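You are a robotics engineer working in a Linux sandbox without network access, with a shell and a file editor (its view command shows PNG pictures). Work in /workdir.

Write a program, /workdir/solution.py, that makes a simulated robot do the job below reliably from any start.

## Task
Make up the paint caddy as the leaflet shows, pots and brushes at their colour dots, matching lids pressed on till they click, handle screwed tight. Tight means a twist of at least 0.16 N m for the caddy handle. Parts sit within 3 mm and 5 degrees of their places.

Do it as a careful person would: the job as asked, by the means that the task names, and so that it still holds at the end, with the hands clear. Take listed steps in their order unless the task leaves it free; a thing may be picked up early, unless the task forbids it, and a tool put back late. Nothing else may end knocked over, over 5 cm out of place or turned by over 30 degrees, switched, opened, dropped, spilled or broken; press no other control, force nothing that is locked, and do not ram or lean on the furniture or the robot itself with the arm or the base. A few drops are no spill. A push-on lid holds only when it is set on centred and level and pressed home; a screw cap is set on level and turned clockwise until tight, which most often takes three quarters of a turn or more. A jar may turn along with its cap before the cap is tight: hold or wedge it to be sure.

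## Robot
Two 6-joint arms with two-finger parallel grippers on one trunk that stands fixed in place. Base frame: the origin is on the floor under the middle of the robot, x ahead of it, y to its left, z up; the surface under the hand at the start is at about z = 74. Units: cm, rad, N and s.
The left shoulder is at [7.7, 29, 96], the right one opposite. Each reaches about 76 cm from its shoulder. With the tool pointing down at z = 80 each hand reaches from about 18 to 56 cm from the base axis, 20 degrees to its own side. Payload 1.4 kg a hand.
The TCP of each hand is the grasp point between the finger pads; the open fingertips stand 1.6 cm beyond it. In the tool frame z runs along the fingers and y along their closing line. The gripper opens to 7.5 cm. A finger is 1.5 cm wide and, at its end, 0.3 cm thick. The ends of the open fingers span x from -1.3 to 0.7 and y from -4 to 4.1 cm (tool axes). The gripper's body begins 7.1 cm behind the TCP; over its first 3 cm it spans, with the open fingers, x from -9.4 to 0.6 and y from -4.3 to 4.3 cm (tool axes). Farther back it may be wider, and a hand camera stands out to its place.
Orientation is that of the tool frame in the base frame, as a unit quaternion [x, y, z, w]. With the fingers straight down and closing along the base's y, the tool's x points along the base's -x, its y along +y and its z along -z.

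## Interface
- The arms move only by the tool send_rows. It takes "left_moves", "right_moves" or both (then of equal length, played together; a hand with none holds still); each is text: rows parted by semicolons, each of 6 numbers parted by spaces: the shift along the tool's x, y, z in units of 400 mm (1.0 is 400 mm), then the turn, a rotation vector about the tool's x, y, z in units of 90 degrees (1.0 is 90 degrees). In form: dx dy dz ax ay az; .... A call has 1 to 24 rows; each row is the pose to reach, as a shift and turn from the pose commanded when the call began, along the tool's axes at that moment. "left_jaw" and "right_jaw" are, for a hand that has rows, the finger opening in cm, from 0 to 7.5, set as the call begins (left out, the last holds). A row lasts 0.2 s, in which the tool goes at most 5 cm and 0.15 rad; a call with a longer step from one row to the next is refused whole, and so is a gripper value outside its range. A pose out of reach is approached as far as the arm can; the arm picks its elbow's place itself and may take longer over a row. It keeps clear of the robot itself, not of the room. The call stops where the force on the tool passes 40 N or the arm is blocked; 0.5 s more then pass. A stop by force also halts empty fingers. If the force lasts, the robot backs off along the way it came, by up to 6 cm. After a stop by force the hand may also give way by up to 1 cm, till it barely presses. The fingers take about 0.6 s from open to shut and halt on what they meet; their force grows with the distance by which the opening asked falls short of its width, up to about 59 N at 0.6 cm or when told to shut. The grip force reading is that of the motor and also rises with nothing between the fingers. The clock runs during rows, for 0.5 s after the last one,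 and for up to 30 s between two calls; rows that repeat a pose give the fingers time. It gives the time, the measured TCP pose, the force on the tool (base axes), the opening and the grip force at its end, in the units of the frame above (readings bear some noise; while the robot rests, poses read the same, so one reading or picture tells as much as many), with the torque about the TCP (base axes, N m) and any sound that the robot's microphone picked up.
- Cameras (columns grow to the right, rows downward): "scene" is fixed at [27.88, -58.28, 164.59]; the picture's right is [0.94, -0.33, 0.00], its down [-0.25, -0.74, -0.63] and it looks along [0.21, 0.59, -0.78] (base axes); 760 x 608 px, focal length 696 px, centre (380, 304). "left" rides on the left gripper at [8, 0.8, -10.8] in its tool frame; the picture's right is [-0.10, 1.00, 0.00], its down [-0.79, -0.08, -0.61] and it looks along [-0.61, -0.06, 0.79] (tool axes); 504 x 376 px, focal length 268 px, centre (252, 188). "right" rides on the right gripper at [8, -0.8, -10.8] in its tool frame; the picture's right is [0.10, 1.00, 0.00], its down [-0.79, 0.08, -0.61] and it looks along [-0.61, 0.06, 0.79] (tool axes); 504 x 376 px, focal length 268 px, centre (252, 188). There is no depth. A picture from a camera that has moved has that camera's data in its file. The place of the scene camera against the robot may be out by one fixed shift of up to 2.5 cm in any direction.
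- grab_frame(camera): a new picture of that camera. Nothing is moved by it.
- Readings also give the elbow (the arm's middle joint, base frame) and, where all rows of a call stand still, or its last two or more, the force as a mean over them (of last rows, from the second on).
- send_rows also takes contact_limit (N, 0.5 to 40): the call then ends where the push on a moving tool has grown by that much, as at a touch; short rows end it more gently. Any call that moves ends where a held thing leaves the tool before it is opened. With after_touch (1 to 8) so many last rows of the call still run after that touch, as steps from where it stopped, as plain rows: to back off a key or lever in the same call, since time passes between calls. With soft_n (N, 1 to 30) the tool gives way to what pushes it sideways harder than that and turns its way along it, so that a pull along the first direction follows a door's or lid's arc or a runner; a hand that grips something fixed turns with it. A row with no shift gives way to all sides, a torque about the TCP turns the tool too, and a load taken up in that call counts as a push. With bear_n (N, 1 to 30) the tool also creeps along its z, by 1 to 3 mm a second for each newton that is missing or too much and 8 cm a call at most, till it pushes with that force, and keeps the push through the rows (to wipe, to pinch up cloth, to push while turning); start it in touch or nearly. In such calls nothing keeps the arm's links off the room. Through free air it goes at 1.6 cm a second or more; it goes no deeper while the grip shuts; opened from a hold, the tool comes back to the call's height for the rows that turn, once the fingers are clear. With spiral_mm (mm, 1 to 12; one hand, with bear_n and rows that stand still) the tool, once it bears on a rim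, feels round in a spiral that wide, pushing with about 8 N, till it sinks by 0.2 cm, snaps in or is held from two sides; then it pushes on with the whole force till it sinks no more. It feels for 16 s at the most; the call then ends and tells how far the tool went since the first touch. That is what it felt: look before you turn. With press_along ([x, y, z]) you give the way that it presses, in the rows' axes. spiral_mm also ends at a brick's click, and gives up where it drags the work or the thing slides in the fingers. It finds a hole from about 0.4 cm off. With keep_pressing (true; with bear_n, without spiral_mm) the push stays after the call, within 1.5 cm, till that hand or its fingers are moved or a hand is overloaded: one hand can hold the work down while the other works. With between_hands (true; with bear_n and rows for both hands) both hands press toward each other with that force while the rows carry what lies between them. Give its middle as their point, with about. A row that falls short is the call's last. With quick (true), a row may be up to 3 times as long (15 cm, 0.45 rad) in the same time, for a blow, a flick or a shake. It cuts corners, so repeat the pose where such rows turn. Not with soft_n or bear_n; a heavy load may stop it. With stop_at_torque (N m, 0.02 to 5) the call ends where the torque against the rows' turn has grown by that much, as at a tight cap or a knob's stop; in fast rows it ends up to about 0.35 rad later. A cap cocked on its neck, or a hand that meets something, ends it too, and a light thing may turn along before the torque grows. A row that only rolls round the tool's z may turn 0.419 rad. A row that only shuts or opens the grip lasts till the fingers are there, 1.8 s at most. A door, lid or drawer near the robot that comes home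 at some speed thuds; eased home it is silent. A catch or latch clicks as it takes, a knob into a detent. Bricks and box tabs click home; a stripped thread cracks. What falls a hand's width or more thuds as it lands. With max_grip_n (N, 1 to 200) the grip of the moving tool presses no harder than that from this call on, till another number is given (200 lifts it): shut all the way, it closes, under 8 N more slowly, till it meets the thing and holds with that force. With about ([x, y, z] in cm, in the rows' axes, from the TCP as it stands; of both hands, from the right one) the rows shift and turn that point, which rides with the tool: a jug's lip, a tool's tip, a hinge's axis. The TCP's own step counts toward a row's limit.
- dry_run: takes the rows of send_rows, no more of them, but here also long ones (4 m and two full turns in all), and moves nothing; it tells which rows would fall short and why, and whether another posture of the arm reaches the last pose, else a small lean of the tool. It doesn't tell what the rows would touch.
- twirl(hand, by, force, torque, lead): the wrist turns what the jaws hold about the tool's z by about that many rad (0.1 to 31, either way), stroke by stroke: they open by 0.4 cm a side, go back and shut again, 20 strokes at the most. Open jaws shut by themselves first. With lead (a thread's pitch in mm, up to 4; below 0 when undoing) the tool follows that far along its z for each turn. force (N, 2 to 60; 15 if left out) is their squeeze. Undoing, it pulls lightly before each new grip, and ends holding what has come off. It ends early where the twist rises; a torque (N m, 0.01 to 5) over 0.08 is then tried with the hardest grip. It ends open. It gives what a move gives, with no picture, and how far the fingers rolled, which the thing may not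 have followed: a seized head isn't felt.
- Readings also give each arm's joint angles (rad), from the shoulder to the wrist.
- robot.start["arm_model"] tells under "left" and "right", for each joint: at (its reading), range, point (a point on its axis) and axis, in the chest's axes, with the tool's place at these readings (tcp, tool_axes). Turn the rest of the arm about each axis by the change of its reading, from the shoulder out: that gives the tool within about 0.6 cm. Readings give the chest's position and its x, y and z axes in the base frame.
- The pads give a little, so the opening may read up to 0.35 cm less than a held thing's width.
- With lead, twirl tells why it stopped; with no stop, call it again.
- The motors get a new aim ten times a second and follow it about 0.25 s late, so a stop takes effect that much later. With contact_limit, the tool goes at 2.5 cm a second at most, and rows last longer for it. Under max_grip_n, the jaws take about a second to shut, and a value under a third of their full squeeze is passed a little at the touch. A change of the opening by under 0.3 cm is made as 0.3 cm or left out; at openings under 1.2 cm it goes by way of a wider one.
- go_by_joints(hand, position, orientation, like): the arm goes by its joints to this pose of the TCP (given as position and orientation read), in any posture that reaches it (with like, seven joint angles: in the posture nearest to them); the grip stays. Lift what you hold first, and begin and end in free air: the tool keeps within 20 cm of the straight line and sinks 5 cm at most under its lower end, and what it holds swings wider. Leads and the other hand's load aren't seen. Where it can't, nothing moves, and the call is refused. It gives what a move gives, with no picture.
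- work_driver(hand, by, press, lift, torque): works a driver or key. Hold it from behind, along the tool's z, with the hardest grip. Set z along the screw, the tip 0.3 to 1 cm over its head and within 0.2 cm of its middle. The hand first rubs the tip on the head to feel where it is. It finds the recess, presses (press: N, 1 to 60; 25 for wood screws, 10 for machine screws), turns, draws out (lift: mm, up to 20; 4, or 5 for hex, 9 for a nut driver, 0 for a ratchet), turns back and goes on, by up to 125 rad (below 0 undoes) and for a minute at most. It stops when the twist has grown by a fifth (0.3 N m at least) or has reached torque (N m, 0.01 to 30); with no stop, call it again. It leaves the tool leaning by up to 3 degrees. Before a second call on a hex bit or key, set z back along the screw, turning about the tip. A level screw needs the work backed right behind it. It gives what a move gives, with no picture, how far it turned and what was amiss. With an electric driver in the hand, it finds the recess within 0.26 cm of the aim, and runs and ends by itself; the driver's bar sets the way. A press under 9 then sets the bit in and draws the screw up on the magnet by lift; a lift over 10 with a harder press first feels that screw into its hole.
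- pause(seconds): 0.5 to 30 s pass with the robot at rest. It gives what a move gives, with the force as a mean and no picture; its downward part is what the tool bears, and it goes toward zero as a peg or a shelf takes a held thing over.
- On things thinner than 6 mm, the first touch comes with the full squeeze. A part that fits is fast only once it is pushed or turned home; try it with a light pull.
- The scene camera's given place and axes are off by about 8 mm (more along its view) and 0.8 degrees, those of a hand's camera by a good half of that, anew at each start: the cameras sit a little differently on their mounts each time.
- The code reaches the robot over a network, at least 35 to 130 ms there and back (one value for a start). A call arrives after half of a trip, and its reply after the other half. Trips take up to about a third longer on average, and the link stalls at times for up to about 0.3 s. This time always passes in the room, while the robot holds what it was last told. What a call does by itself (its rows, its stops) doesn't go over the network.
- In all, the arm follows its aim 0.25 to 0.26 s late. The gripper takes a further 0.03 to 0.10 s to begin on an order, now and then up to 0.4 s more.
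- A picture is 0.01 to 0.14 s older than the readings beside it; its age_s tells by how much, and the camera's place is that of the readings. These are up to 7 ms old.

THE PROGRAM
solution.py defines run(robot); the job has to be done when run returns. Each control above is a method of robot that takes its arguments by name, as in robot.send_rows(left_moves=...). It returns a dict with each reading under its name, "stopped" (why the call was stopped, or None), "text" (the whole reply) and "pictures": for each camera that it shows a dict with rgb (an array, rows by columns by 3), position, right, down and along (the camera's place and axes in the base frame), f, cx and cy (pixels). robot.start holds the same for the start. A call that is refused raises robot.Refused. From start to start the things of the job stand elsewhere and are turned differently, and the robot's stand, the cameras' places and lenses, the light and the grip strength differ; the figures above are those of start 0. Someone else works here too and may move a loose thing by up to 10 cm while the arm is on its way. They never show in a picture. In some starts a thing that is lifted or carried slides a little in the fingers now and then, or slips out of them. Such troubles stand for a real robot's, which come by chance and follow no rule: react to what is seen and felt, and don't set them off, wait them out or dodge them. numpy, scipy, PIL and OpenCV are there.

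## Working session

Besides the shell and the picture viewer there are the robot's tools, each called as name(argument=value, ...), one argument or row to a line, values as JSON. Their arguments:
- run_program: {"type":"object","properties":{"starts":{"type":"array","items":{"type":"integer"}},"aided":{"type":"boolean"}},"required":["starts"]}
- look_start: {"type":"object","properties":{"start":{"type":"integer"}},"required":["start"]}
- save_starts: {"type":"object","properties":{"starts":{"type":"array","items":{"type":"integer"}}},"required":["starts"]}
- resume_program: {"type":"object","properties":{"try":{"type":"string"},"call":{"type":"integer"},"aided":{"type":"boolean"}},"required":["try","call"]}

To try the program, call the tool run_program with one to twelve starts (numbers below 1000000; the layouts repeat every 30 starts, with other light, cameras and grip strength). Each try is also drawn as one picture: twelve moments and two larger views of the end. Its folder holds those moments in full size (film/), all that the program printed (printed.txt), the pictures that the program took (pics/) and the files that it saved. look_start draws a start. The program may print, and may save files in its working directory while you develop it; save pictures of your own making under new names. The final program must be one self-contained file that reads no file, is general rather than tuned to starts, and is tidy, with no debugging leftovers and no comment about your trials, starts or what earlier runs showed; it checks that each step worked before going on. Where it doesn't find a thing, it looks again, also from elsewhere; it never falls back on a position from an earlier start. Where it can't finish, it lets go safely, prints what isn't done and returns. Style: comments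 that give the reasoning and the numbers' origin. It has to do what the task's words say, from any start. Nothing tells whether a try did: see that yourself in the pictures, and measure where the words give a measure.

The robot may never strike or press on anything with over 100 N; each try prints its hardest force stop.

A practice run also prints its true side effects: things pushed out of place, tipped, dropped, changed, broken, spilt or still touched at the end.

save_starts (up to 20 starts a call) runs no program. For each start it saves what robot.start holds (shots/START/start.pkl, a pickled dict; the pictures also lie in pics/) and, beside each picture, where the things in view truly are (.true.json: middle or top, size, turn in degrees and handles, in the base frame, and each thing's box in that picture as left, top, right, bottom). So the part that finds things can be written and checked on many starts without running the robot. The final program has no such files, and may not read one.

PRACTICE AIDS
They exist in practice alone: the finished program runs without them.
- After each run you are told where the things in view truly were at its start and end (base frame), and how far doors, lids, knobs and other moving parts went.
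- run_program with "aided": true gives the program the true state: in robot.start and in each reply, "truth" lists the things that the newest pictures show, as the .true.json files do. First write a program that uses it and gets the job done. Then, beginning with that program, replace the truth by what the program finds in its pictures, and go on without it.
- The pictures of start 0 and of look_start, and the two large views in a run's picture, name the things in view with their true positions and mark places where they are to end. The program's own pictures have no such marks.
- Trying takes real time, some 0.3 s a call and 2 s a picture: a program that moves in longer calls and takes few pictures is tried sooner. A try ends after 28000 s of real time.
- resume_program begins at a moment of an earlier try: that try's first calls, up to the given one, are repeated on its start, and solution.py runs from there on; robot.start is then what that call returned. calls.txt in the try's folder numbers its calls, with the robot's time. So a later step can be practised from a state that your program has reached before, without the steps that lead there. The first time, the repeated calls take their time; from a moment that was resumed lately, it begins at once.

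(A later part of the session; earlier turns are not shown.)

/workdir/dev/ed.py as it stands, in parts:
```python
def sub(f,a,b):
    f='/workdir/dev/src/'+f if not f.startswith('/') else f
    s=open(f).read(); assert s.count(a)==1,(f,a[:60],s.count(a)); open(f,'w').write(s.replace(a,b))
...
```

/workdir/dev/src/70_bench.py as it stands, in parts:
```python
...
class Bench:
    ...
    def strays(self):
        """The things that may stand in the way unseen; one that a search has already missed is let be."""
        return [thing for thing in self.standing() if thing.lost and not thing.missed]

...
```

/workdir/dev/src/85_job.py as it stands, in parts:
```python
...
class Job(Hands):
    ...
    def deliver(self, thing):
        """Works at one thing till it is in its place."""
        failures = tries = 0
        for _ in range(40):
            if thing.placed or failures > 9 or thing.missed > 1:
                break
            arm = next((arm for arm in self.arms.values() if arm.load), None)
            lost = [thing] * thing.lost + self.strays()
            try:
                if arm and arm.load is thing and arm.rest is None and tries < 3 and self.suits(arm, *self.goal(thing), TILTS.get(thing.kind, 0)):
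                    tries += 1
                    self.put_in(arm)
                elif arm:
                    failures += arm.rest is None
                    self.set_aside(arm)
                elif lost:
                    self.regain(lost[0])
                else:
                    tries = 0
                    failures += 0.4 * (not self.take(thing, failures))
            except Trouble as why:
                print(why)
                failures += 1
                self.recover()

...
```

```bash
cd /workdir/dev; cat src/45_things.py src/47_find.py
```

```text
# ---------------------------------------------------------------- the loose things

SILHOUETTE, RIM, FADED = range(3)


class Shape:
    """A body of revolution: convex parts, each a list of (radius, height over the middle) in cm."""

    def __init__(self, parts, rim=None, plain=None, glossy=False):
        self.parts, self.rim = parts, rim  # `rim` is a circle on top that shows as an edge inside the outline
        self.glossy = glossy
        self.plain = len(parts) if plain is None else plain  # how many parts are round enough to be fitted
        self.clouds = [np.vstack([ring(r, 48) + h * UP for r, h in part]) for part in parts]
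        self.radius, self.half = np.vstack(parts).max(0)

    def above(self, height):
        """What shows of it when it stands in a hole up to that height."""
        radii, heights = np.transpose(self.parts[0])
        first = [(np.interp(height, heights, radii), height)] + [point for point in self.parts[0] if point[1] > height]
        return Shape([first] + self.parts[1:], self.rim, self.plain, self.glossy)

    def edges(self, view, p, R):
        """Points on its edges, their normals in the picture and their sorts: SILHOUETTE, RIM or FADED."""
        polygons, found = [], []
        for cloud in self.clouds:
            P = p + cloud @ R.T
            uv = view.project(P)
            order = cv2.convexHull(uv.astype(np.float32), returnPoints=False)[:, 0]
            side = np.roll(uv[order], -1, 0) - uv[order]
            polygons.append((P[order], uv[order], unit(np.c_[side[:, 1], -side[:, 0]]), np.cumsum(norm(side, axis=1))))
        for i, (P, _, normals, arc) in enumerate(polygons[:self.plain]):
            count = int(np.clip(arc[-1] / 2.5, 20, 100))
            at = (np.arange(count) + 0.5) * arc[-1] / count
            k = np.minimum(np.searchsorted(arc, at), len(P) - 1)
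            back = ((arc[k] - at) / (np.diff(arc, prepend=0)[k] + 1e-9))[:, None]
            points = P[k] * back + P[(k + 1) % len(P)] * (1 - back)
            uv, keep = view.project(points), np.ones(count, bool)
            for _, corners, outward, _ in polygons[:i] + polygons[i + 1:]:
                keep &= (uv @ outward.T - np.sum(corners * outward, 1)).max(1) > 0.3
            # Seen within 33 degrees of its axis, a glossy wall mirrors the ground and fades into it.
            faded = (self.glossy and i == 0 and unit(view.p - p) @ R[:, 2] > 0.84) & ((points - p) @ R[:, 2] < 1)
            found.append((points[keep], normals[k][keep], np.where(faded, FADED, SILHOUETTE)[keep]))
        if self.rim:
            outward = ring(1, 40) @ R.T
            P = p + self.rim[0] * outward + self.rim[1] * R[:, 2]
            toward = unit(view.p - P)
            keep = (np.sum(toward * outward, 1) > 0.25 - 0.3 * self.glossy) & (toward @ R[:, 2] > 0.1)
            found.append((P[keep], view.normals(P, np.cross(R[:, 2], outward))[keep], np.full(keep.sum(), RIM)))
        return [np.concatenate(column) for column in zip(*found)]

    def outline(self, view, p, R):
        P, normals, sorts = self.edges(view, p, R)
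        return P[sorts != FADED], normals[sorts != FADED], None


SHAPES = {
    'pot': Shape([[(1.58, -2.1), (1.79, -1.86), (1.79, 1.42)], [(1.61, 1.42), (1.61, 2.1)]], rim=(1.61, 2.1), glossy=True),
    'lid': Shape([[(1.94, -0.55), (1.96, 0.55)]], rim=(1.96, 0.55)),
    'beaker': Shape([[(2.5, -3.3), (2.5, 3.3)]], rim=(2.38, 3.3)),
    'handle': Shape([[(0.91, -5.35), (0.91, -3.4), (0.66, 0.67)], [(0.66, 0.67), (0.89, 2.88)],
                     [(0.89, 2.88), (1.56, 3.48), (1.56, 4.79), (1.11, 5.35)]]),
    'brush': Shape([[(0.28, -8.4), (0.435, -8.1), (0.435, 1.2), (0.38, 3.6)], [(0.38, 3.6), (0.8, 6.3), (0.8, 8.4)]], plain=1),
}


SEAT = {'pot': 78.4, 'lid': 80.5, 'beaker': 79.6, 'brush': 84.0, 'handle': 83.75}  # heights of their middles when in place
SUNK = {'pot': SHAPES['pot'].above(0), 'beaker': SHAPES['beaker'].above(-1.2), 'brush': SHAPES['brush'].above(-5.4)}


def upright(axis):
    """Axes whose z lies along `axis`, by the shortest turn from upright."""
    side = np.cross(UP, axis)
    return turn(unit(side) * np.arctan2(norm(side), axis[2]))


class Thing:
    """A loose thing; p (its middle) and R (z along its axis, to its top) are None until it has been seen."""

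    def __init__(self, kind, colour):
        self.kind, self.colour, self.shape = kind, colour, SHAPES[kind]
        self.name = '%s %s' % (colour, kind)
        self.size = np.hypot(self.shape.radius, self.shape.half)
        self.p = self.R = None
        self.grip = self.held = None  # in a hand: how it was taken, and its middle and axes in tool axes
        self.lost = True  # p, if any, is only where it was last
        self.views = []  # the pictures that show it at p
        self.barren = []  # spots where it seemed to be and was not
        self.missed = 0  # how many searches in a row have not found it
        self.home, self.placed = None, False  # its place on the caddy's top, and whether it is there
        self.fast = False  # a lid that has clicked, or the handle once it is tight

    def lying(self, count):
        """The height of its middle and its axes when it lies on its side, for so many directions."""
        rise = 0.065 if self.kind == 'handle' else 0  # it lies on its knob and its foot
        height = {'handle': 1.27, 'brush': 0.45}.get(self.kind, self.shape.radius)
        return [(height, upright(unit(axis + rise * UP))) for axis in ring(1, count)]

    def distance(self, P):
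        along = (P - self.p) @ self.R[:, 2]
        across = np.sqrt(np.maximum(length(P - self.p) ** 2 - along ** 2, 0))
        least = np.inf
        for part in self.shape.parts[-2:] if self.kind == 'pot' else self.shape.parts:
            (_, low), (radius, high) = np.min(part, 0), np.max(part, 0)
            a, b = across - radius, np.abs(along - (low + high) / 2) - (high - low) / 2
            least = np.minimum(least, np.hypot(np.maximum(a, 0), np.maximum(b, 0)) + np.minimum(np.maximum(a, b), 0))
        return least

    def hulls(self):
        return [self.p + cloud[::3] @ self.R.T for cloud in self.shape.clouds]

    def balls(self, p, R):
        """Points on its surface as balls without radius, for a middle at p and axes R."""
        heights = np.linspace(-self.shape.half, self.shape.half, int(self.shape.half) + 2)
        radii = np.interp(heights, *np.vstack(self.shape.parts).T[::-1])
        P = np.vstack([ring(r, 8 if r > 1 else 4) + h * UP for r, h in zip(radii, heights)])
        return np.c_[p + P @ R.T, np.zeros(len(P))]


# ---------------------------------------------------------------- finding things

# Hue (degrees) and saturation of the paints in opponent colours, once the table has been made grey.
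HUES = {'red': (33, 0.6), 'orange': (53, 0.52), 'yellow': (78, 0.5), 'green': (165, 0.35), 'teal': (-147, 0.33),
        'blue': (-109, 0.52), 'purple': (-58, 0.27), 'brown': (41, 0.18)}
SURE = 0.35  # the least rating at which a thing counts as seen
WORK_BOX = np.array([[-34.0, -64], [22, 56]])  # the table before the leaflet, in the caddy's axes


def ground_colours(view, caddy):
    """Samples of the mat and of the table, scaled to the mat's brightness, and of whatever stands on them."""
    grid = np.stack(np.meshgrid(np.arange(-32, 18, 1.5), np.arange(-56, 46, 1.5), [MAT - DECK]), -1).reshape(-1, 3)
    P = caddy.p + grid @ caddy.R.T
    P = P[view.shows(view.project(P)) & (caddy.inside(P, DECK_BOX) < -1) & ((P - view.p) @ view.R[:, 2] > 2)]
    return sample(view.rgb, view.project(P)) / np.where(caddy.ground(P) == TABLE, 1.5, 1)[:, None]


class Tones:
    """A picture's colours freed from its cast and exposure: the mat, whose colour is `grey`, has brightness 1 and the table 1.5."""

    def __init__(self, view, grey):
        image = cv2.GaussianBlur(view.rgb, (0, 0), 0.8) / grey.astype(np.float32)
        opponent = image @ OPPONENT.T.astype(np.float32)
        light = image.mean(2)
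        hue = deg(np.arctan2(opponent[..., 2], opponent[..., 1]))
        self.channels = np.array([light, hue, np.hypot(opponent[..., 1], opponent[..., 2]) / (1.73 * light + 0.02)], np.float16)
        dy, dx = np.gradient(opponent, axis=(0, 1))
        self.tensor = np.dstack([np.sum(dx * dx, 2), np.sum(dx * dy, 2), np.sum(dy * dy, 2)]).astype(np.float16)
        self.maps = {}

    @staticmethod
    def point(light, hue, saturation):
        return np.stack([0.3 * light, saturation * np.cos(rad(hue)), saturation * np.sin(rad(hue))], -1)

    @classmethod
    def of(cls, colour):
        """A paint as a point in a space where like colours lie close."""
        return cls.point(0.85, *HUES[colour]) if colour in HUES else cls.point({'white': 1.7, 'black': 0.25}[colour], 0, 0)

    def at(self, uv):
        """The picture's colours as such points."""
        return self.point(*(sample(channel.astype(np.float32), uv, cv2.INTER_NEAREST) for channel in self.channels))

    def like(self, colour):
        """0 to 1 for each pixel: how well it has that colour."""
        if colour not in self.maps:
            def ramp(x, zero, one):
                return np.clip((x - zero) / (one - zero), 0, 1)
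            light, hue, saturation = self.channels.astype(np.float32)
            if colour in HUES:
                like = ramp(np.abs((hue - HUES[colour][0] + 180) % 360 - 180), 16, 9) * ramp(saturation / HUES[colour][1], 0.35, 0.65)
                if colour == 'orange':  # the caddy has nearly that hue, at a saturation of 0.25
                    like *= ramp(saturation, 0.3, 0.4)
                if colour == 'brown':
                    like *= ramp(saturation, 0.48, 0.38) * ramp(light, 0.95, 0.75)
            else:
                low, high = {'black': ((0, 0.05), (0.62, 0.5)), 'grey': ((0.2, 0.3), (1.4, 1.15)),
                             'white': ((1.1, 1.4), (9, 8)), 'shaded white': ((0.4, 0.8), (9, 8))}[colour]
                like = ramp(saturation, 0.2, 0.12) * ramp(light, *low) * ramp(light, *high)
            self.maps = dict(list(self.maps.items())[-1:] + [(colour, like)])  # only two are kept, to spare memory
        return self.maps[colour]

    def striking(self, colour):
        """What sets a thing of that colour off from its ground: the light of a white top, the dark of the beaker's mouth."""
        light = self.channels[0].astype(np.float32)
        if colour == 'white':
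            return self.like(colour) * np.clip(light - 1, 0, 0.9) * 2
        return self.like(colour) * np.clip(4.5 - 5 * light, 0, 1) if colour == 'grey' else self.like(colour)

    def rate(self, view, colour, uv, normals, sorts):
        """For outlines (any leading axes): the sum of each point's evidence, 0 to 1, and how many points are in view."""
        def pick(image, offset):
            at = np.rint(uv + offset * normals).astype(int)
            return image[np.clip(at[..., 1], 0, image.shape[0] - 1), np.clip(at[..., 0], 0, image.shape[1] - 1)]
        xx, xy, yy = np.moveaxis(pick(self.tensor, 0).astype(np.float32), -1, 0)
        across = xx * normals[:, 0] ** 2 + 2 * xy * normals[:, 0] * normals[:, 1] + yy * normals[:, 1] ** 2
        edge = np.sqrt(np.maximum(3 * across - 2 * (xx + yy), 0))  # nothing for an edge over 35 degrees askew
        like = self.like('shaded white' if colour == 'white' else colour)
        value = np.where(sorts == FADED, 0.55, edge / (edge + 0.012) * pick(like, -2.5))
        if colour not in ('white', 'grey'):  # these two are also the colours of the ground
            value = value * (1 - 0.7 * (sorts != RIM) * pick(like, 2.5))
        shown = view.shows(uv)
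        return np.sum(value * shown, -1), shown.sum(-1)


class Finder:
    """Finds things by colour and outline in pictures whose cameras' places are known."""

    def __init__(self, caddy, views):
        self.caddy = caddy
        self.grey = {arm: np.median(np.vstack([ground_colours(view, caddy) for view in views if view.arm is arm]), 0)
                     for arm in {view.arm for view in views}}

    def tones(self, view):
        if not hasattr(view, 'tones'):
            # A camera keeps its colour cast, but the brightness changes by up to a fifth with the line of sight.
            ground = ground_colours(view, self.caddy) / self.grey[view.arm]
            light = ground.mean(1)[(np.ptp(ground, axis=1) < 0.1 * ground.mean(1)) & (ground.mean(1) > 0.4)]
            view.tones = Tones(view, self.grey[view.arm] * (np.clip(np.median(light), 0.8, 1.25) if len(light) > 8 else 1))
        return view.tones

    def spots(self, view, thing, near, radius):
        """Up to four points, at about the thing's height, where the picture has a blob of its colour and size."""
        cell, height = 0.35, {'brush': MAT + 7.5, 'beaker': MAT + 6}.get(thing.kind, MAT + thing.shape.half * 0.5)
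        axis = np.arange(-radius - 8, radius + 8, cell)
        P = np.stack(np.meshgrid(near[0] + axis, near[1] + axis, [height]), -1)[:, :, 0]
        uv = view.project(P)
        shown = view.shows(uv) & ((P - view.p) @ view.R[:, 2] > 3)
        flat = sample(self.tones(view).striking(thing.colour), uv) * shown

        def mean(cm):
            return cv2.GaussianBlur(flat, (0, 0), cm / cell) / (cv2.GaussianBlur(shown.astype(np.float32), (0, 0), cm / cell) + 0.05)
        size = 1.8 if thing.kind in ('brush', 'handle') else 1.1
        blob = mean(size) - mean(2.2 * size)
        peak = (blob == ndimage.maximum_filter(blob, 9)) & (blob > 0.035) & shown & (norm(P[..., :2] - near[:2], axis=-1) < radius + 4)
        peak &= (self.caddy.inside(P, WORK_BOX) > 0) & (norm(P - view.p, axis=-1) < 55)
        return P[peak][np.argsort(-blob[peak])[:4]]

    def stances(self, thing, view, spot):
        """The ways in which the thing may rest about that spot: middle and axes."""
        shape, ray = thing.shape, spot - view.p

        def rest(R, height, anchor=0.0):
            # `anchor` is the place along its axis of what the spot shows.
            point = spot
            for _ in range(2):
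                point = view.p + ray * (self.caddy.ground(point) + height + anchor * R[2, 2] - view.p[2]) / ray[2]
            return point - anchor * R[:, 2], R
        anchor = {'beaker': 3.0, 'brush': -0.9}.get(thing.kind, 0)
        found = [rest(np.eye(3), shape.half, anchor)]
        p = found[0][0]
        if thing.kind in ('pot', 'lid', 'beaker') and -shape.radius - 2 < self.caddy.inside(p, MAT_BOX) < 1.5:
            # Half on the mat, it leans away from it by 13 to 28 degrees.
            away = min((self.caddy.mat[1] @ v for v in ring(1, 4)), key=lambda v: self.caddy.inside(p + v, MAT_BOX))
            found.append((view.p + ray * (MAT + shape.half - 0.3 - view.p[2]) / ray[2], upright(unit(UP + 0.36 * away))))
        if self.caddy.inside(p, DECK_BOX) > -2:
            found.append(rest(np.eye(3), SEAT[thing.kind] - DECK, anchor))
        if thing.kind != 'lid':
            found += [rest(R, height, -2.4 * (thing.kind == 'brush')) for height, R in thing.lying({'handle': 24, 'brush': 36}.get(thing.kind, 12))]
        return found

    def shape(self, thing, p, R):
        """What shows of the thing at that pose: a brush can only stand in a hole."""
        standing = R[2, 2] > 0.95
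        in_well = self.caddy.inside(p, DECK_BOX) > 0 and p[2] - thing.shape.half < DECK - 1
        return SUNK[thing.kind] if standing and (thing.kind == 'brush' or thing.kind in SUNK and in_well) else thing.shape

    def guesses(self, view, thing, spot):
        """The three stances whose outlines, shifted about the spot, suit the picture best."""
        scale = view.f / ((spot - view.p) @ view.R[:, 2])
        steps = np.linspace(-1, 1, 17) * np.clip(0.45 * thing.shape.half, 1.8, 2.4) * scale
        shifts = np.stack(np.meshgrid(steps, steps), -1).reshape(-1, 1, 2)
        found = []
        for p, R in self.stances(thing, view, spot):
            P, normals, sorts = self.shape(thing, p, R).edges(view, p, R)
            some = slice(None, None, len(P) // 30 + 1)
            value, count = self.tones(view).rate(view, thing.colour, view.project(P[some]) + shifts, normals[some], sorts[some])
            value = value / (count + 0.15 * len(P[some]) + 1)
            ray = view.R @ np.r_[(view.project(p) + shifts[value.argmax(), 0] - view.centre) / view.f, 1]
            found.append((value.max() + 0.05 * (R[2, 2] > 0.8), view.p + ray * (p[2] - view.p[2]) / ray[2], R))
        return [f for f in sorted(found, key=lambda f: -f[0])[:3] if f[0] > 0.3]

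    def rating(self, views, thing, p, R):
        """The evidence for the thing at that pose, 0 to 1; few points in view count as little evidence."""
        total, count, white = 0, 12, []
        for view in views:
            P, normals, sorts = self.shape(thing, p, R).edges(view, p, R)
            value, shown = self.tones(view).rate(view, thing.colour, view.project(P), normals, sorts)
            total, count = total + value, count + shown
            crown = view.project(p + ring(0.7, 6) + UP * (thing.shape.half if R[2, 2] > 0.7 else thing.shape.radius))
            white += list(sample(view.tones.like('white'), crown[view.shows(crown)]))
        # A white thing's walls are as grey as the mat; only what faces up is surely bright.
        return total / count * (np.mean(white or 0) if thing.colour == 'white' else 1)

    def seeing(self, views, p, things, most=5):
        """The nearest views that show the point p, with the given things hidden where they stand before it."""
        views = [v for v in views if (p - v.p) @ v.R[:, 2] > 4 and v.shows(v.project(p + ring(1.5, 6) @ v.R.T)).sum() >= 2]
        views = sorted(views, key=lambda v: norm(p - v.p))[:most]
        deck = Box(self.caddy.p, self.caddy.R, (*DECK_BOX[0], MAT - DECK), (*DECK_BOX[1], 0)).hulls()
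        for view in views:
            self.tones(view)
        return [v.covered([hull for t in things if norm((t.p - v.p)[:2]) < norm((p - v.p)[:2]) for hull in t.hulls()]
                          + (deck if self.behind_deck(v.p, p) else [])) for v in views]

    def behind_deck(self, eye, p):
        return self.caddy.inside(p, DECK_BOX) < 0 < self.caddy.inside(eye + (p - eye) * np.linspace(0, 1, 30)[:, None], DECK_BOX).max()

    def unsteady(self, thing, p, R):
        """1 if the thing could not stay like that at the mat's edge, else 0."""
        if thing.kind in ('brush', 'handle') or R[2, 2] < 0.7 or self.caddy.inside(p, DECK_BOX) > -2:
            return 0
        out = -self.caddy.inside(p, MAT_BOX)
        return int(0.5 < out < thing.shape.radius - 0.6 if R[2, 2] > 0.99 else not -0.3 < out < thing.shape.radius + 0.6)

    def refine(self, views, thing, p, R, others, loose=1.0, expected=False):
        """Fits the thing from that pose on: its score, middle and axes. What stands level on the ground stays so."""
        seeing = self.seeing(views, p, others)
        tilt, sink = (0.5, 0.15) if R[2, 2] > 0.999 else (5, 0.25)
        fit = align(seeing, self.shape(thing, p, R).outline, p, R, spread((loose, loose, sink), (tilt, tilt, 12)), (7, 5, 3, 2))
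        # The share of edges found within a pixel tells stances apart more sharply than the rating does.
        share = fit.matched / (fit.visible + 3)
        score = self.rating(seeing, thing, fit.p, fit.R) * (0.65 + 0.5 * share)
        if expected:  # gloss may hide its colour, but bare ground never offers more than about half of its edges
            score = max(score, 1.5 * (share - 0.45))
        return score + 0.04 * (R[2, 2] > 0.999) - 0.12 * self.unsteady(thing, fit.p, fit.R), fit.p, fit.R

    def follow(self, view, thing, others):
        """The best fit near where the thing is expected, which the arm's model may miss by a centimetre in the picture."""
        best = (-np.inf,)
        for shift in np.vstack([0 * UP, ring(0.6, 4) @ view.R.T, ring(1.2, 6) @ view.R.T]):
            best = max(best, self.refine([view], thing, thing.p + shift, thing.R, others, 0.5, True), key=lambda fit: fit[0])
            if best[0] > 0.7:
                break
        return best

    def candidates(self, views, thing, near, radius, others):
        """The best pose that the thing may have at each of up to four spots within `radius` of `near`."""
        guesses = []
        for view in views:
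            self.tones(view)
            view = view.covered([hull for t in others for hull in t.hulls()])
            guesses += [guess for spot in self.spots(view, thing, near, radius) for guess in self.guesses(view, thing, spot)]
        groups = []
        for _, p, R in sorted(guesses, key=lambda guess: -guess[0]):
            group = next((group for group in groups if norm(p - group[0][0]) < 3.5), None)
            if group is None:
                groups.append([(p, R)])
            elif len(group) < 5 and not any(norm(p - q) < 0.6 and R[:, 2] @ axes[:, 2] > 0.97 for q, axes in group):
                group.append((p, R))
        found = []
        for group in groups[:4]:
            best = max((self.refine(views, thing, p, R, others) for p, R in group), key=lambda fit: fit[0])
            _, p, R = best
            rivals = [(p, upright(R[:, 2] * [-1, -1, 1]))] if R[2, 2] < 0.7 else []  # which end is its top?
            if thing.kind in ('pot', 'lid') and R[2, 2] < 0.99:
                rivals += [(np.r_[q[:2], self.caddy.ground(q) + thing.shape.half], np.eye(3)) for q in (p, p + R[:, 2] * thing.shape.half)]
            found.append(max([best] + [self.refine(views, thing, *rival, others) for rival in rivals], key=lambda fit: fit[0]))
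        return [fit for fit in found if fit[0] > SURE and norm((fit[1] - near)[:2]) < radius and self.caddy.inside(fit[1], WORK_BOX) > 0
                and all(t.distance(fit[1]) > 0.15 for t in others) and all(norm(fit[1] - spot) > 1.5 for spot in thing.barren)]

    def assign(self, views, wanted, near, radius, known, sure=SURE):
        """Gives the wanted things their poses and returns those that were not found."""
        known = list(known)
        # Paints first: they are the surest, and then hide what lies behind them.
        for colour in ('red', 'yellow', 'green', 'blue', 'orange', 'purple', 'teal', 'black', 'white', 'grey', 'brown'):
            group = [thing for thing in wanted if thing.colour == colour]
            options = [self.candidates(views, thing, near, radius, known) + [(sure, None, None)] for thing in group]
            # A pot and its lid look alike from above, so they are given their spots together.
            choices = [choice for choice in itertools.product(*options)
                       if all(a[1] is None or b[1] is None or norm((a[1] - b[1])[:2]) > 3 for a, b in itertools.combinations(choice, 2))]
            for thing, (rating, p, R) in zip(group, max(choices, key=lambda choice: sum(fit[0] for fit in choice))):
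                if p is not None:
                    thing.p, thing.R, thing.views = p, R, self.seeing(views, p, known)
                    thing.lost, thing.missed = False, 0
                    if DEBUG: print('  found', thing.name, '%.2f' % rating, self.caddy.local(p), R[:, 2]); thing.rating = rating
                    known.append(thing)
        return [thing for thing in wanted if thing not in known]


PAINTS = ('red', 'yellow', 'white', 'black', 'green', 'blue')
BRUSHES = ('orange', 'purple', 'teal')
KIT = ([('pot', c) for c in PAINTS] + [('lid', c) for c in PAINTS] + [('brush', c) for c in BRUSHES]
       + [('beaker', 'grey'), ('handle', 'brown')])
```

```bash
cd /workdir/dev; cat src/50_plan.py src/55_grasp.py; cat aid.py expH.py log.py build.sh sumy.py
```

```text
# ---------------------------------------------------------------- keeping clear

class Box:
    def __init__(self, p, R, low, high, ground=False):
        self.p, self.R, self.half = p + R @ (np.add(low, high) / 2), R, np.subtract(high, low) / 2
        self.size, self.ground = norm(self.half), ground

    def distance(self, P):
        d = np.abs((P - self.p) @ self.R) - self.half
        return length(np.maximum(d, 0)) + np.minimum(np.maximum(np.maximum(d[..., 0], d[..., 1]), d[..., 2]), 0)

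    def hulls(self):
        return [self.p + (np.array(list(itertools.product((-1, 1), repeat=3))) * self.half) @ self.R.T]


class Ball:
    def __init__(self, p, size):
        self.p, self.size = p, size

    def distance(self, P):
        return length(P - self.p) - self.size


def hand_balls(arm, gap, load=True):
    """The hand and what it holds as balls (x, y, z, radius) in tool axes."""
    camera = arm.mount[0] - arm.mount[1][:, 2] * 1.3
    balls = [np.c_[finger(side, gap), np.zeros(len(FINGER))] for side in (-1, 1)] + [np.c_[PALM, np.zeros(len(PALM))]]
    balls.append([(-4.4, 0, -11, 3.3), (-4.4, 0, -15, 3.3), (-4.4, 0, -18, 3.5), (*camera, 1.7), (5, 0, -12.4, 1), (2, 0, -12.4, 1)])
    if load and arm.load:
        balls.append(arm.load.balls(*arm.load.held))
    return np.vstack(balls)


def hand_hulls(arm):
    """The fingers, the body and the camera of a hand as convex bodies."""
    p, R = arm.pose()
    body = [(x, y, z) for x in (0.6, -9.4) for y in (-4.3, 4.3) for z in (-4.7, -19)]
    camera = [(x, y, z) for x in (0, 10) for y in (-2.6, 2.6) for z in (-9.5, -14)]
    return [p + np.array(part) @ R.T for part in (finger(-1, arm.gap), finger(1, arm.gap), body, camera)]


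ARM_RADII = np.array([3.6, 3.6, 5, 6, 4.5, 4.5, 4.5])
# The robot's own shelf. The robot refuses commands that come within 1.6 cm of it, and a command leads the hand by 1 cm.
SHELF = Box(np.zeros(3), np.eye(3), (-20, -45, 60), (15 + 2.4, 45, 91 + 2.4))


def arm_middles(axes, points):
    """Middles of balls of ARM_RADII round wrist, elbow and forearm; the wrist's motor stands out 9 cm along its axis."""
    elbow, hinge, wrist, out = points[..., 2, :], points[..., 3, :], points[..., 4, :], -axes[..., 4, :]
    return np.stack([wrist + 3 * out, wrist + 7 * out, hinge] + [elbow + t * (hinge - elbow) for t in (0, 0.25, 0.5, 0.75)], -2)


def clearance(arm, q, balls, obstacles, reaching=0.0):
    """The least distance (cm) of hand and arm from the obstacles, for each row of readings q.

    When `reaching` for something, the fingertips count as that much farther from the ground than they are.
    """
    def middles(axes, points, p, R):
        return np.concatenate([p[..., None, :] + balls[:, :3] @ np.swapaxes(R, -1, -2), arm_middles(axes, points)], -2)
    q = np.nan_to_num(q)
    P, radii = middles(*arm.chain(q)), np.r_[balls[:, 3], ARM_RADII]
    grace = np.r_[reaching * (balls[:, 2] > -2), 0 * ARM_RADII]
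    least = np.minimum((P[..., 2] - radii + grace).min(-1) - TABLE, 6)
    least = np.minimum(least, (SHELF.distance(middles(*arm.kin.chain(q))) - radii).min(-1))  # it goes by its readings
    low, high = np.transpose([(P[..., i].min(), P[..., i].max()) for i in range(3)])
    for obstacle in obstacles:
        if norm(obstacle.p - np.clip(obstacle.p, low, high)) < obstacle.size + 9:
            least = np.minimum(least, (obstacle.distance(P) - radii + grace * getattr(obstacle, 'ground', 0)).min(-1))
    return least


def between(a, b, count):
    return a[..., None, :] + (b - a)[..., None, :] * (np.arange(1, count + 1) / count)[:, None]


def route(arm, goal, obstacles, gap, wanted=2.0):
    """Readings from the present posture to `goal`: straight in joint space where that is clear, else by two via points."""
    balls = hand_balls(arm, gap)
    start = arm.q
    ends = clearance(arm, np.array([start, goal]), balls, obstacles)

    def shortfall(corners):
        # Near its ends the way can't be clearer than they are; from there the room asked for grows with the distance.
        path = np.concatenate([between(a, b, count) for a, b, count in corners], -2)
        tcp = arm.pose(path)[0]
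        asked = wanted
        for end, room in zip((start, goal), ends):
            asked = np.minimum(asked, room - 0.2 + 0.25 * norm(tcp - arm.pose(end)[0], axis=-1))
        return np.maximum(asked - clearance(arm, path, balls, obstacles), 0).max(-1)

    def rows(a, b):
        return between(a, b, int(max(norm(arm.pose(a)[0] - arm.pose(b)[0]) / 3, np.abs(b - a).max() / 0.11)) + 1)

    if shortfall([(start, goal, 2 * len(rows(start, goal)))]) <= 0:
        return rows(start, goal)
    random = np.random.default_rng(0)
    best = (np.inf,)
    for wide in (0.4, 0.8, 1.3, 2):
        vias = []
        for end, other in ((start, goal), (goal, start)):
            p, R = arm.pose(end + (other - end) * random.uniform(0, 0.4, (40, 1)) * random.integers(0, 2, (40, 1)))
            back = unit(np.r_[(arm.kin.base - arm.pose(end)[0])[:2], 0])
            p = p + wide * (random.uniform(2, 14, (40, 1)) * UP + random.uniform(0, 8, (40, 1)) * back + random.normal(0, 1.5, (40, 3)))
            vias.append(arm.readings_for(p, R))
        a, b = (via[(arm.kin.margin(vias[0]) > 0.03) & (arm.kin.margin(vias[1]) > 0.03)] for via in vias)
        if len(a):
            short = shortfall([(start + 0 * a, a, 6), (a, b, 14), (b, goal + 0 * b, 6)])
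            cost = 20 * short + norm(a - start, axis=1) + norm(b - a, axis=1) + norm(goal - b, axis=1)
            i = cost.argmin()
            if cost[i] < best[0]:
                best = cost[i], short[i], a[i], b[i]
            if best[1] <= 0:
                break
    if len(best) == 1 or best[1] > 0.6 * wanted:
        raise Trouble('no clear way for the %s arm' % arm.side)
    _, _, a, b = best
    return np.vstack([rows(start, a), rows(a, b), rows(b, goal)])


# ---------------------------------------------------------------- choosing grasps

# All things are round, so a grasp is just how far the fingers lean from the thing's axis (0: from its top, 90: from
# its side); from which side they come (the azimuth) is free, at picking and again at placing.
LEANS = np.arange(-60, 241, 5)
AZIMUTHS = np.arange(0, 360, 10)
Grip = collections.namedtuple('Grip', 'pad height width force lean lift')
# The thing's axis passes through the point `pad` (tool axes) at `height` over its middle. Then its width (cm), the
# squeeze (N), the lean that suits it best and how far it is lifted at first (cm).
GRIPS = {
    'pot': Grip((0.1, 0, 0.8), 0.7, 3.6, 35, 20, 5),
    'lid': Grip((0.3, 0, 1.25), 0.03, 4.0, 30, 20, 4),
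    'beaker': Grip((0.1, 0, 0.7), 1.9, 5.0, 25, 35, 5),
    'brush': Grip((0.1, 0, 0.7), 0.0, 0.9, 50, 65, 6),
    'handle': Grip((0.1, 0, 0.7), 4.1, 3.1, 45, 40, 4),
}
# Holds nearer the foot, only for bringing a long thing within reach of its proper grip.
SPARE_GRIPS = {'handle': [GRIPS['handle']._replace(height=0.0, width=1.4), GRIPS['handle']._replace(height=-4.2, width=1.8)],
               'brush': [GRIPS['brush']._replace(height=-5.0)]}
OPENING = 1.6  # how much wider than the thing the fingers come down


def in_hand(grip, lean):
    """A thing's middle and axes in tool axes, for any array of leans."""
    R = np.swapaxes(aim(0, lean), -1, -2)
    return grip.pad - grip.height * R[..., 2], R


def fits_hand(thing, grip, lean):
    """Whether the thing stays clear of the palm and, beside that, of the camera."""
    x, _, z, _ = thing.balls(*in_hand(grip, lean)).T
    return np.all((z > -4.3) | (x > 2) & (z > -7))


def way_out(R):
    """The direction in which the open hand comes and goes: half up, half along the fingers."""
    return unit(UP - R[..., 2])


def postures(arm, grip, p, R, held, obstacles, tilt=0, spare=1):
    """The cost of holding a thing at p and R, for each way `held` in the hand and each azimuth; infinite where it can't be.

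    It also has to be possible to come and go, to lift the thing, and to lean it toward the hand by `tilt` degrees.
    Plans keep some room to `spare`, since the thing never lies in the fingers quite as planned.
    With `obstacles` None, only the joints' ranges count.
    """
    spun, back = R @ rot('z', rad(AZIMUTHS)), np.swapaxes(held[1], -1, -2)[:, None]
    axes, tilted = spun @ back, spun @ rot('y', -rad(tilt)) @ back
    tcp = p - apply(axes, held[0][:, None])
    leaning = p + 0.5 * UP - apply(tilted, held[0][:, None])
    # Not from below, and closing about level.
    possible = (axes[..., 2, 2] < 0.25 - 0.15 * spare) & (np.abs(axes[..., 2, 1]) < 0.7 - 0.15 * spare)
    tcp, axes, leaning, tilted = tcp[possible], axes[possible], leaning[possible], tilted[possible]
    q = arm.readings_for(np.stack([tcp, tcp + 2 * way_out(axes), tcp + 5 * way_out(axes), tcp + grip.lift * UP, leaning]),
                         np.stack([axes] * 4 + [tilted]))
    margin = arm.kin.margin(q).min(0)
    room, good = np.full(len(tcp), 6.0), margin > 0.02 + 0.03 * spare
    if good.any() and obstacles is not None:
        room[good] = clearance(arm, q[:, good], hand_balls(arm, grip.width + OPENING, False), obstacles, 1.1).min(0)
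    cost = np.full(possible.shape, np.inf)
    # The arm's model is best near the middle of the wrist's range, and a level closing line slips least.
    cost[possible] = np.where(good & (room > 0.5 * spare - 0.1), 3 * np.maximum(1 - margin / 0.2, 0) ** 2 + 4 * np.maximum(1 - room / 1.4, 0) ** 2
                              + (q[0, :, 4] / 0.9) ** 2 + (q[0, :, 5] / 2) ** 2 + (axes[:, 2, 1] / 0.4) ** 2, np.inf)
    return cost


Hop = collections.namedtuple('Hop', 'arm grip lean azimuth rest cost')  # `rest` is None if the thing goes straight to its place
REGRASP = 3.0  # the cost of setting a thing down on the way
TILTS = {'pot': 10, 'beaker': 10, 'lid': 8}  # degrees by which these lean as they are put in or on


def cheapest(cost, places, aside):
    """The total and the stops of the best way from stop 0 to stop 1 in four hops at most, given the cost of holding the
    thing at each stop in each manner. A hop keeps its manner. With `aside` the direct hop is ruled out."""
    steps = np.array([(row + cost).min(1) for row in cost]) + REGRASP + 0.02 * norm(places[:, None] - places, axis=-1)
    steps[:, 0] = np.inf
    steps[0, 1] += np.inf if aside else 0
    left, ways = steps[:, 1], [[stop, 1] for stop in range(len(cost))]
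    for _ in range(3):
        total = steps + left
        ways = [[stop] + ways[then] if total[stop, then] < left[stop] else ways[stop] for stop, then in enumerate(total.argmin(1))]
        left = np.minimum(left, total.min(1))
    return left[0], ways[0]


def plan(arms, thing, grips, goal, obstacles, rests, failures=0, aside=False):
    """The first hop of the cheapest way to the pose `goal`, or None; rests() gives the poses where it may be set down.

    After failures the costs are shuffled a little, so that another way is tried. With `aside` it must go to a rest first.
    """
    groups = [(arm, grip, [lean for lean in LEANS if fits_hand(thing, grip, lean)]) for grip in grips for arm in arms]
    manners = [(arm, grip, lean) for arm, grip, leans in groups for lean in leans]

    def costs(stop, obstacles, tilt=0):
        return np.concatenate([postures(arm, grip, *stop, in_hand(grip, np.array(leans)), obstacles, tilt) for arm, grip, leans in groups])
    stops = [(thing.p, thing.R), goal]
    first = costs(stops[0], obstacles)
    first += np.random.default_rng(failures).uniform(0, min(failures, 3), first.shape)
    # The last hop has to be exact, so it takes the proper grip, near its best lean.
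    liking = [((lean - grip.lean) / 30) ** 2 if grip is GRIPS[thing.kind] else np.inf for _, grip, lean in manners]
    cost = np.array([first.min(1), costs(goal, obstacles, TILTS.get(thing.kind, 0)).min(1) + liking])
    total, way = cheapest(cost, np.array([thing.p, goal[0]]), aside)
    if total > 2 * REGRASP + 1.5 and np.isfinite(cost.min(1)).all():
        stops += rests()
        # Clearances take long to work out, so that is done only for the rests that lie on the best way so far.
        cost, unchecked = np.vstack([cost] + [costs(stop, None).min(1) for stop in stops[2:]]), set(range(2, len(stops)))
        while True:
            total, way = cheapest(cost, np.array([p for p, _ in stops]), aside)
            if not np.isfinite(total) or not unchecked.intersection(way):
                break
            for stop in unchecked.intersection(way):
                cost[stop] = costs(stops[stop], obstacles).min(1)
            unchecked -= set(way)
    if not np.isfinite(total):
        return None
    manner = (cost[0] + cost[way[1]]).argmin()
    hop = Hop(*manners[manner], AZIMUTHS[first[manner].argmin()], None if way[1] == 1 else stops[way[1]], total)
    if DEBUG: print(thing.name, 'plan %.1f' % total, hop.arm.side, hop.grip.height, hop.lean, hop.azimuth, len(way) - 1, hop.rest and (hop.rest[0].round(0), hop.rest[1][:, 2]))
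    return hop

ORG=np.array([54.7,29.4,DECK])
def tname(n): return tuple(n.replace('paint pot','pot').replace('pot lid','lid').replace('paintbrush','brush').replace('rinse','grey').replace('caddy','brown').split()[::-1])
def tell(b,th):
    robot=b.robot; tr=[t for t in robot.log[-1]['r'].get('truth') or [] if tname(t['name'])==(th.kind,th.colour)]
    if not tr: return
    off=[t for t in robot.start['truth'] if t['name']=='orange paintbrush'][0]['centre'][1]; t=tr[0]
    print('    TRUE',np.array(t['centre'])-ORG-[0,off,0]-np.r_[th.home,0],'tilt',t['tilt'],'yaw',t['yaw'],t['foot_top_z'])
def keep(b,robot):
    robot.save(caddy=b.caddy.mat,arms={s:dict(errors=a.errors,sightings=a.sightings,mount=a.mount,ff=tuple(a.finger_fit or ()),trail=a.trail) for s,a in b.arms.items()},views=getattr(b,'kept',[]))
_look=Bench.look
def look_(self,arm,rough=False):
    v=_look(self,arm,rough); K=self.__dict__.setdefault('kept',[])
    K.append((arm.side,dict(rgb=cv2.imencode('.png',v.rgb.astype(np.uint8))[1],hidden=cv2.imencode('.png',v.hidden)[1],p=v.p,R=v.R,f=v.f,centre=v.centre,gap=v.gap,tool=v.tool,state=v.state,call=len(self.robot.log),cad=v.caddy and (v.caddy.p,v.caddy.R),
        load=arm.load and (arm.load.kind,arm.load.colour,arm.load.held),things={k:(t.p,t.R,t.lost,t.placed) for k,t in self.things.items()})))
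    if self.surveyed: print('  [v%d c%d]'%(len(K)-1,len(self.robot.log)),end='')
    return v
Bench.look=look_
import os,contextlib,traceback
START=int(os.getcwd().split('start')[-1]) if 'start' in os.getcwd() else 0
def run(robot):
    np.set_printoptions(precision=2,suppress=True,linewidth=200)
    with open('out.txt','w',buffering=1) as f, contextlib.redirect_stdout(f), contextlib.redirect_stderr(f):
        robot=Logged(robot); b=Job(robot)
        try: main(b)
        except Exception: traceback.print_exc()
        finally: keep(b,robot)
DEBUG=1
def main(b):
    b.work(); b.finish()


import pickle, time
class Logged:
    def __init__(s,robot): s.r=robot; s.start=robot.start; s.Refused=robot.Refused; s.log=[]; s.note=None
    def __getattr__(s,name):
        def f(**kw):
            r=getattr(s.r,name)(**kw)
            q={k:v for k,v in r.items() if k!='pictures'}; q['pictures']={c:{a:b for a,b in p.items() if a!='rgb'} for c,p in r['pictures'].items()}
            s.log.append(dict(call=name,kw=kw,r=q,note=s.note,t=time.time())); return r
        return f
    def save(s,**kw): pickle.dump(dict(start=s.start,log=s.log,**kw),open('log.pkl','wb'))
#!/bin/sh
cd /workdir/dev; cat src/[1-8]*.py log.py "$@" > ../solution.py; python -m py_compile ../solution.py && wc -l ../solution.py
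import sys,glob,re
for d in sorted(glob.glob('/workdir/runs/'+sys.argv[1])):
    print('#',d.split('/')[-1]); mark=''; prev=None; n=0; out=[]
    for l in open(d+'/out.txt'):
        m=re.findall(r'\[v\d+ c\d+\]',l)
        if m: mark=m[-1]
        s=re.sub(r'\s*\[v\d+ c\d+\]','',l).rstrip()
        if s.startswith('==') and 'True' in s: out.append('.'); continue
        if not s or s.startswith('dots') or ' plan ' in s: continue
        if s[0]!=' ' or 'caddy shift' in s and float(s.split()[2])>.8 or 'rival' in s or ('review' in s and float(s.split()[-1])<.25) or 'tight' in s or s.startswith('  File'):
            if s==prev: out.append('"'); continue
            prev=s; out.append('\n '+mark+' '+re.sub(r'\s+',' ',s)[:130]+' ')
    print(''.join(out)[:int(sys.argv[2]) if len(sys.argv)>2 else 2500])
```

```bash
cd /workdir/dev; python - <<'E'
from ed import *
sub('src/85_job.py',"lost = [thing] * thing.lost + self.strays()","lost = [thing] if thing.lost else self.strays()")
E
cat ed.py; ./build.sh aid.py expH.py
```

```text
def sub(f,a,b):
    f='/workdir/dev/src/'+f if not f.startswith('/') else f
    s=open(f).read(); assert s.count(a)==1,(f,a[:60],s.count(a)); open(f,'w').write(s.replace(a,b))
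def cut(f,a,z,b):
    """replace from the start of a up to (not including) z"""
    f='/workdir/dev/src/'+f if not f.startswith('/') else f
    s=open(f).read(); assert s.count(a)==1,(f,a[:60],s.count(a)); i=s.index(a); j=s.index(z,i+1) if z else len(s); open(f,'w').write(s[:i]+b+s[j:])
2164 ../solution.pyTraceback (most recent call last):
  File "<stdin>", line 2, in <module>
  File "/workdir/dev/ed.py", line 3, in sub
    s=open(f).read(); assert s.count(a)==1,(f,a[:60],s.count(a)); open(f,'w').write(s.replace(a,b))
      ~~~~^^^
FileNotFoundError: [Errno 2] No such file or directory: '/workdir/dev/src/src/85_job.py'
```

```bash
cd /workdir/dev; python - <<'E'
from ed import *
sub('85_job.py',"lost = [thing] * thing.lost + self.strays()","lost = [thing] if thing.lost else self.strays()")
E
./build.sh aid.py expH.py; python sumy.py '021*' 700; df -h /workdir | tail -1; du -sh ../runs
```

```text
2164 ../solution.py
# 021_start130
..
 [v34 c149] Traceback (most recent call last): 
 [v34 c149]  File "solution.py", line 2159, in run 
 [v34 c149]  File "solution.py", line 2164, in main 
 [v34 c149]  File "solution.py", line 2088, in work 
 [v34 c149]  File "solution.py", line 2022, in deliver 
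 [v34 c149] TypeError: can't multiply sequence by non-int of type 'numpy.bool' 
# 021_start131
..
 [v31 c127] Traceback (most recent call last): 
 [v31 c127]  File "solution.py", line 2159, in run 
 [v31 c127]  File "solution.py", line 2164, in main 
 [v31 c127]  File "solution.py", line 2088, in work 
 [v31 c127]  File "solution.py", line 2022, in deliver 
 [v31 c127] TypeError: can't multiply sequence by non-int of type 'numpy.bool' 
# 021_start132
..
 [v31 c130] Traceback (most recent call last): 
 [v31 c130]  File "solution.py", line 2159, in run 
 [v31 c130]  File "solution.py", line 2164, in main 
 [v31 c130]  File "solution.py", line 2088, in work 
 [v31 c130]  File "solution.py", line 2022, in deliver 
 [v31 c130] TypeError: can't multiply sequence by non-int of type 'numpy.bool' 
# 021_start133
...
 [v35 c159] Traceback (most recent call last): 
 [v35 c159]  File "solution.py", line 2159, in run 
 [v35 c159]  File "solution.py", line 2164, in main 
 [v35 c159]  File "solution.py", line 2088, in work 
 [v35 c159]  File "solution.py", line 2022, in deliver 
 [v35 c159] TypeError: can't multiply sequence by non-int of type 'numpy.bool' 
# 021_start134
.
 [v31 c124]  rival 0.94 0.83 [-0. 0.03 -0.03] [0. 1. 0.02] .
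 [v36 c153] search white pot .
 [v42 c186] Traceback (most recent call last): 
 [v42 c186]  File "solution.py", line 2159, in run 
 [v42 c186]  File "solution.py", line 2164, in main 
 [v42 c186]  File "solution.py", line 2088, in work 
 [v42 c186]  File "solution.py", line 2022, in deliver 
 [v42 c186] TypeError: can't multiply sequence by non-int of type 'numpy.bool' 
# 021_start135
...
 [v36 c162] Traceback (most recent call last): 
 [v36 c162]  File "solution.py", line 2159, in run 
 [v36 c162]  File "solution.py", line 2164, in main 
 [v36 c162]  File "solution.py", line 2088, in work 
 [v36 c162]  File "solution.py", line 2022, in deliver 
 [v36 c162] TypeError: can't multiply sequence by non-int of type 'numpy.bool' 
# 021_start136
....
 [v41 c186] Traceback (most recent call last): 
 [v41 c186]  File "solution.py", line 2159, in run 
 [v41 c186]  File "solution.py", line 2164, in main 
 [v41 c186]  File "solution.py", line 2088, in work 
 [v41 c186]  File "solution.py", line 2022, in deliver 
 [v41 c186] TypeError: can't multiply sequence by non-int of type 'numpy.bool' 
# 021_start137
.....
 [v43 c212] Traceback (most recent call last): 
 [v43 c212]  File "solution.py", line 2159, in run 
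 [v43 c212]  File "solution.py", line 2164, in main 
 [v43 c212]  File "solution.py", line 2088, in work 
 [v43 c212]  File "solution.py", line 2022, in deliver 
 [v43 c212] TypeError: can't multiply sequence by non-int of type 'numpy.bool' 
# 021_start138
...
 [v35 c155] Traceback (most recent call last): 
 [v35 c155]  File "solution.py", line 2159, in run 
 [v35 c155]  File "solution.py", line 2164, in main 
 [v35 c155]  File "solution.py", line 2088, in work 
 [v35 c155]  File "solution.py", line 2022, in deliver 
 [v35 c155] TypeError: can't multiply sequence by non-int of type 'numpy.bool' 
# 021_start139
...
 [v35 c159] Traceback (most recent call last): 
 [v35 c159]  File "solution.py", line 2159, in run 
 [v35 c159]  File "solution.py", line 2164, in main 
 [v35 c159]  File "solution.py", line 2088, in work 
 [v35 c159]  File "solution.py", line 2022, in deliver 
 [v35 c159] TypeError: can't multiply sequence by non-int of type 'numpy.bool' 
/dev/vda        252G  4.6G   77G   6% /
3.0G	../runs
```

run_program(
  starts=[130,133],
  aided=true,
)

```text
start 130: the program ran to its end; ended at 1506 s after 841 calls; force stops 0; side effects: none; picture: runs/022_start130/film.png
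truly, at the start (base frame, cm): white paint pot middle [54.9, 38.6, 77.0], turned 95.0 degrees; yellow paint pot middle [39.0, 34.7, 75.8], turned 84.0 degrees; red paint pot middle [47.1, 49.1, 77.0], turned 1.0 degrees; blue paint pot middle [54.6, 31.1, 77.0], turned 93.0 degrees; green paint pot middle [32.0, 33.6, 76.1], turned -94.0 degrees; black paint pot middle [51.6, 57.3, 77.0], turned 69.0 degrees; orange paintbrush middle [61.2, -11.0, 83.3], turned -90.0 degrees; purple paintbrush middle [61.2, -7.0, 83.3], turned -90.0 degrees; teal paintbrush middle [61.2, -15.0, 83.3], turned -90.0 degrees; rinse beaker middle [71.1, -10.1, 78.2], turned 73.0 degrees; white pot lid middle [38.5, -18.5, 74.5], turned 158.0 degrees; yellow pot lid middle [54.2, -7.0, 75.4], turned -90.0 degrees; red pot lid middle [50.2, -30.2, 75.4], turned 58.0 degrees; blue pot lid middle [54.2, -23.0, 75.4], turned -90.0 degrees; green pot lid middle [40.3, -11.8, 74.5], turned 3.0 degrees; black pot lid middle [55.0, -16.8, 75.4], turned -128.0 degrees
truly, at the end (base frame, cm): white paint pot middle [59.0, 24.8, 78.4], turned 80.0 degrees; yellow paint pot middle [59.0, 18.3, 78.4], turned 79.0 degrees; red paint pot middle [58.8, 11.9, 78.4], turned -53.0 degrees; blue paint pot middle [50.6, 24.7, 78.4], turned 90.0 degrees; green paint pot middle [50.5, 18.4, 78.4], turned -136.0 degrees; black paint pot middle [50.6, 12.1, 78.4], turned 14.0 degrees; orange paintbrush middle [60.0, 7.4, 84.0], turned -76.0 degrees; purple paintbrush middle [59.9, 4.6, 84.0], turned -40.0 degrees; teal paintbrush middle [60.0, 1.8, 84.0], turned 1.0 degrees; rinse beaker middle [51.1, 4.3, 79.6], turned 54.0 degrees; white pot lid middle [59.0, 24.8, 80.5], turned -141.0 degrees; yellow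 pot lid middle [59.0, 18.3, 80.5], turned -84.0 degrees; red pot lid middle [58.8, 11.9, 80.5], turned -171.0 degrees; blue pot lid middle [50.6, 24.7, 80.5], turned -50.0 degrees; green pot lid middle [50.5, 18.4, 80.5], turned 32.0 degrees; black pot lid middle [50.6, 12.1, 80.5], turned -100.0 degrees

start 133: the program ran to its end; ended at 1777 s after 1045 calls; force stops 0; side effects: none; picture: runs/022_start133/film.png
truly, at the start (base frame, cm): white paint pot middle [55.1, 36.2, 77.0], turned -177.0 degrees; yellow paint pot middle [46.7, 30.0, 77.0], turned -90.0 degrees; red paint pot middle [34.6, 34.0, 76.1], turned 62.0 degrees; blue paint pot middle [54.7, 30.0, 77.0], turned -90.0 degrees; green paint pot middle [49.3, 35.4, 77.0], turned -109.0 degrees; black paint pot middle [56.0, 49.5, 77.0], turned -84.0 degrees; orange paintbrush middle [61.2, -16.0, 83.3], turned -90.0 degrees; purple paintbrush middle [61.2, -12.0, 83.3], turned -90.0 degrees; teal paintbrush middle [61.2, -20.0, 83.3], turned -90.0 degrees; rinse beaker middle [67.0, -14.3, 78.2], turned -115.0 degrees; white pot lid middle [35.0, -9.1, 74.5], turned 113.0 degrees; yellow pot lid middle [54.2, -12.0, 75.4], turned -90.0 degrees; red pot lid middle [36.6, -21.9, 74.5], turned -146.0 degrees; blue pot lid middle [49.8, -35.3, 75.4], turned -12.0 degrees; green pot lid middle [45.3, -10.8, 75.4], turned 108.0 degrees; black pot lid middle [53.1, -21.0, 75.4], turned 57.0 degrees
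truly, at the end (base frame, cm): white paint pot middle [58.9, 19.8, 78.4], turned 176.0 degrees; yellow paint pot middle [58.7, 13.4, 78.4], turned -123.0 degrees; red paint pot middle [58.8, 7.0, 78.4], turned 0.0 degrees; blue paint pot middle [50.5, 19.8, 78.4], turned -97.0 degrees; green paint pot middle [50.5, 13.3, 78.4], turned -137.0 degrees; black paint pot middle [50.4, 6.9, 78.4], turned -131.0 degrees; orange paintbrush middle [60.0, 2.4, 84.0], turned -57.0 degrees; purple paintbrush middle [60.0, -0.4, 84.0], turned -30.0 degrees; teal paintbrush middle [60.0, -3.2, 84.0], turned -29.0 degrees; rinse beaker middle [51.2, -0.7, 79.6], turned -41.0 degrees; white pot lid middle [58.9, 19.8, 80.5], turned 157.0 degrees; yellow pot lid middle [58.7, 13.4, 80.5], turned -60.0 degrees; red pot lid middle [58.8, 7.0, 80.5], turned -104.0 degrees; blue pot lid middle [50.5, 19.8, 80.5], turned 108.0 degrees; green pot lid middle [50.5, 13.3, 80.5], turned 141.0 degrees; black pot lid middle [50.4, 6.9, 80.5], turned 85.0 degrees
```

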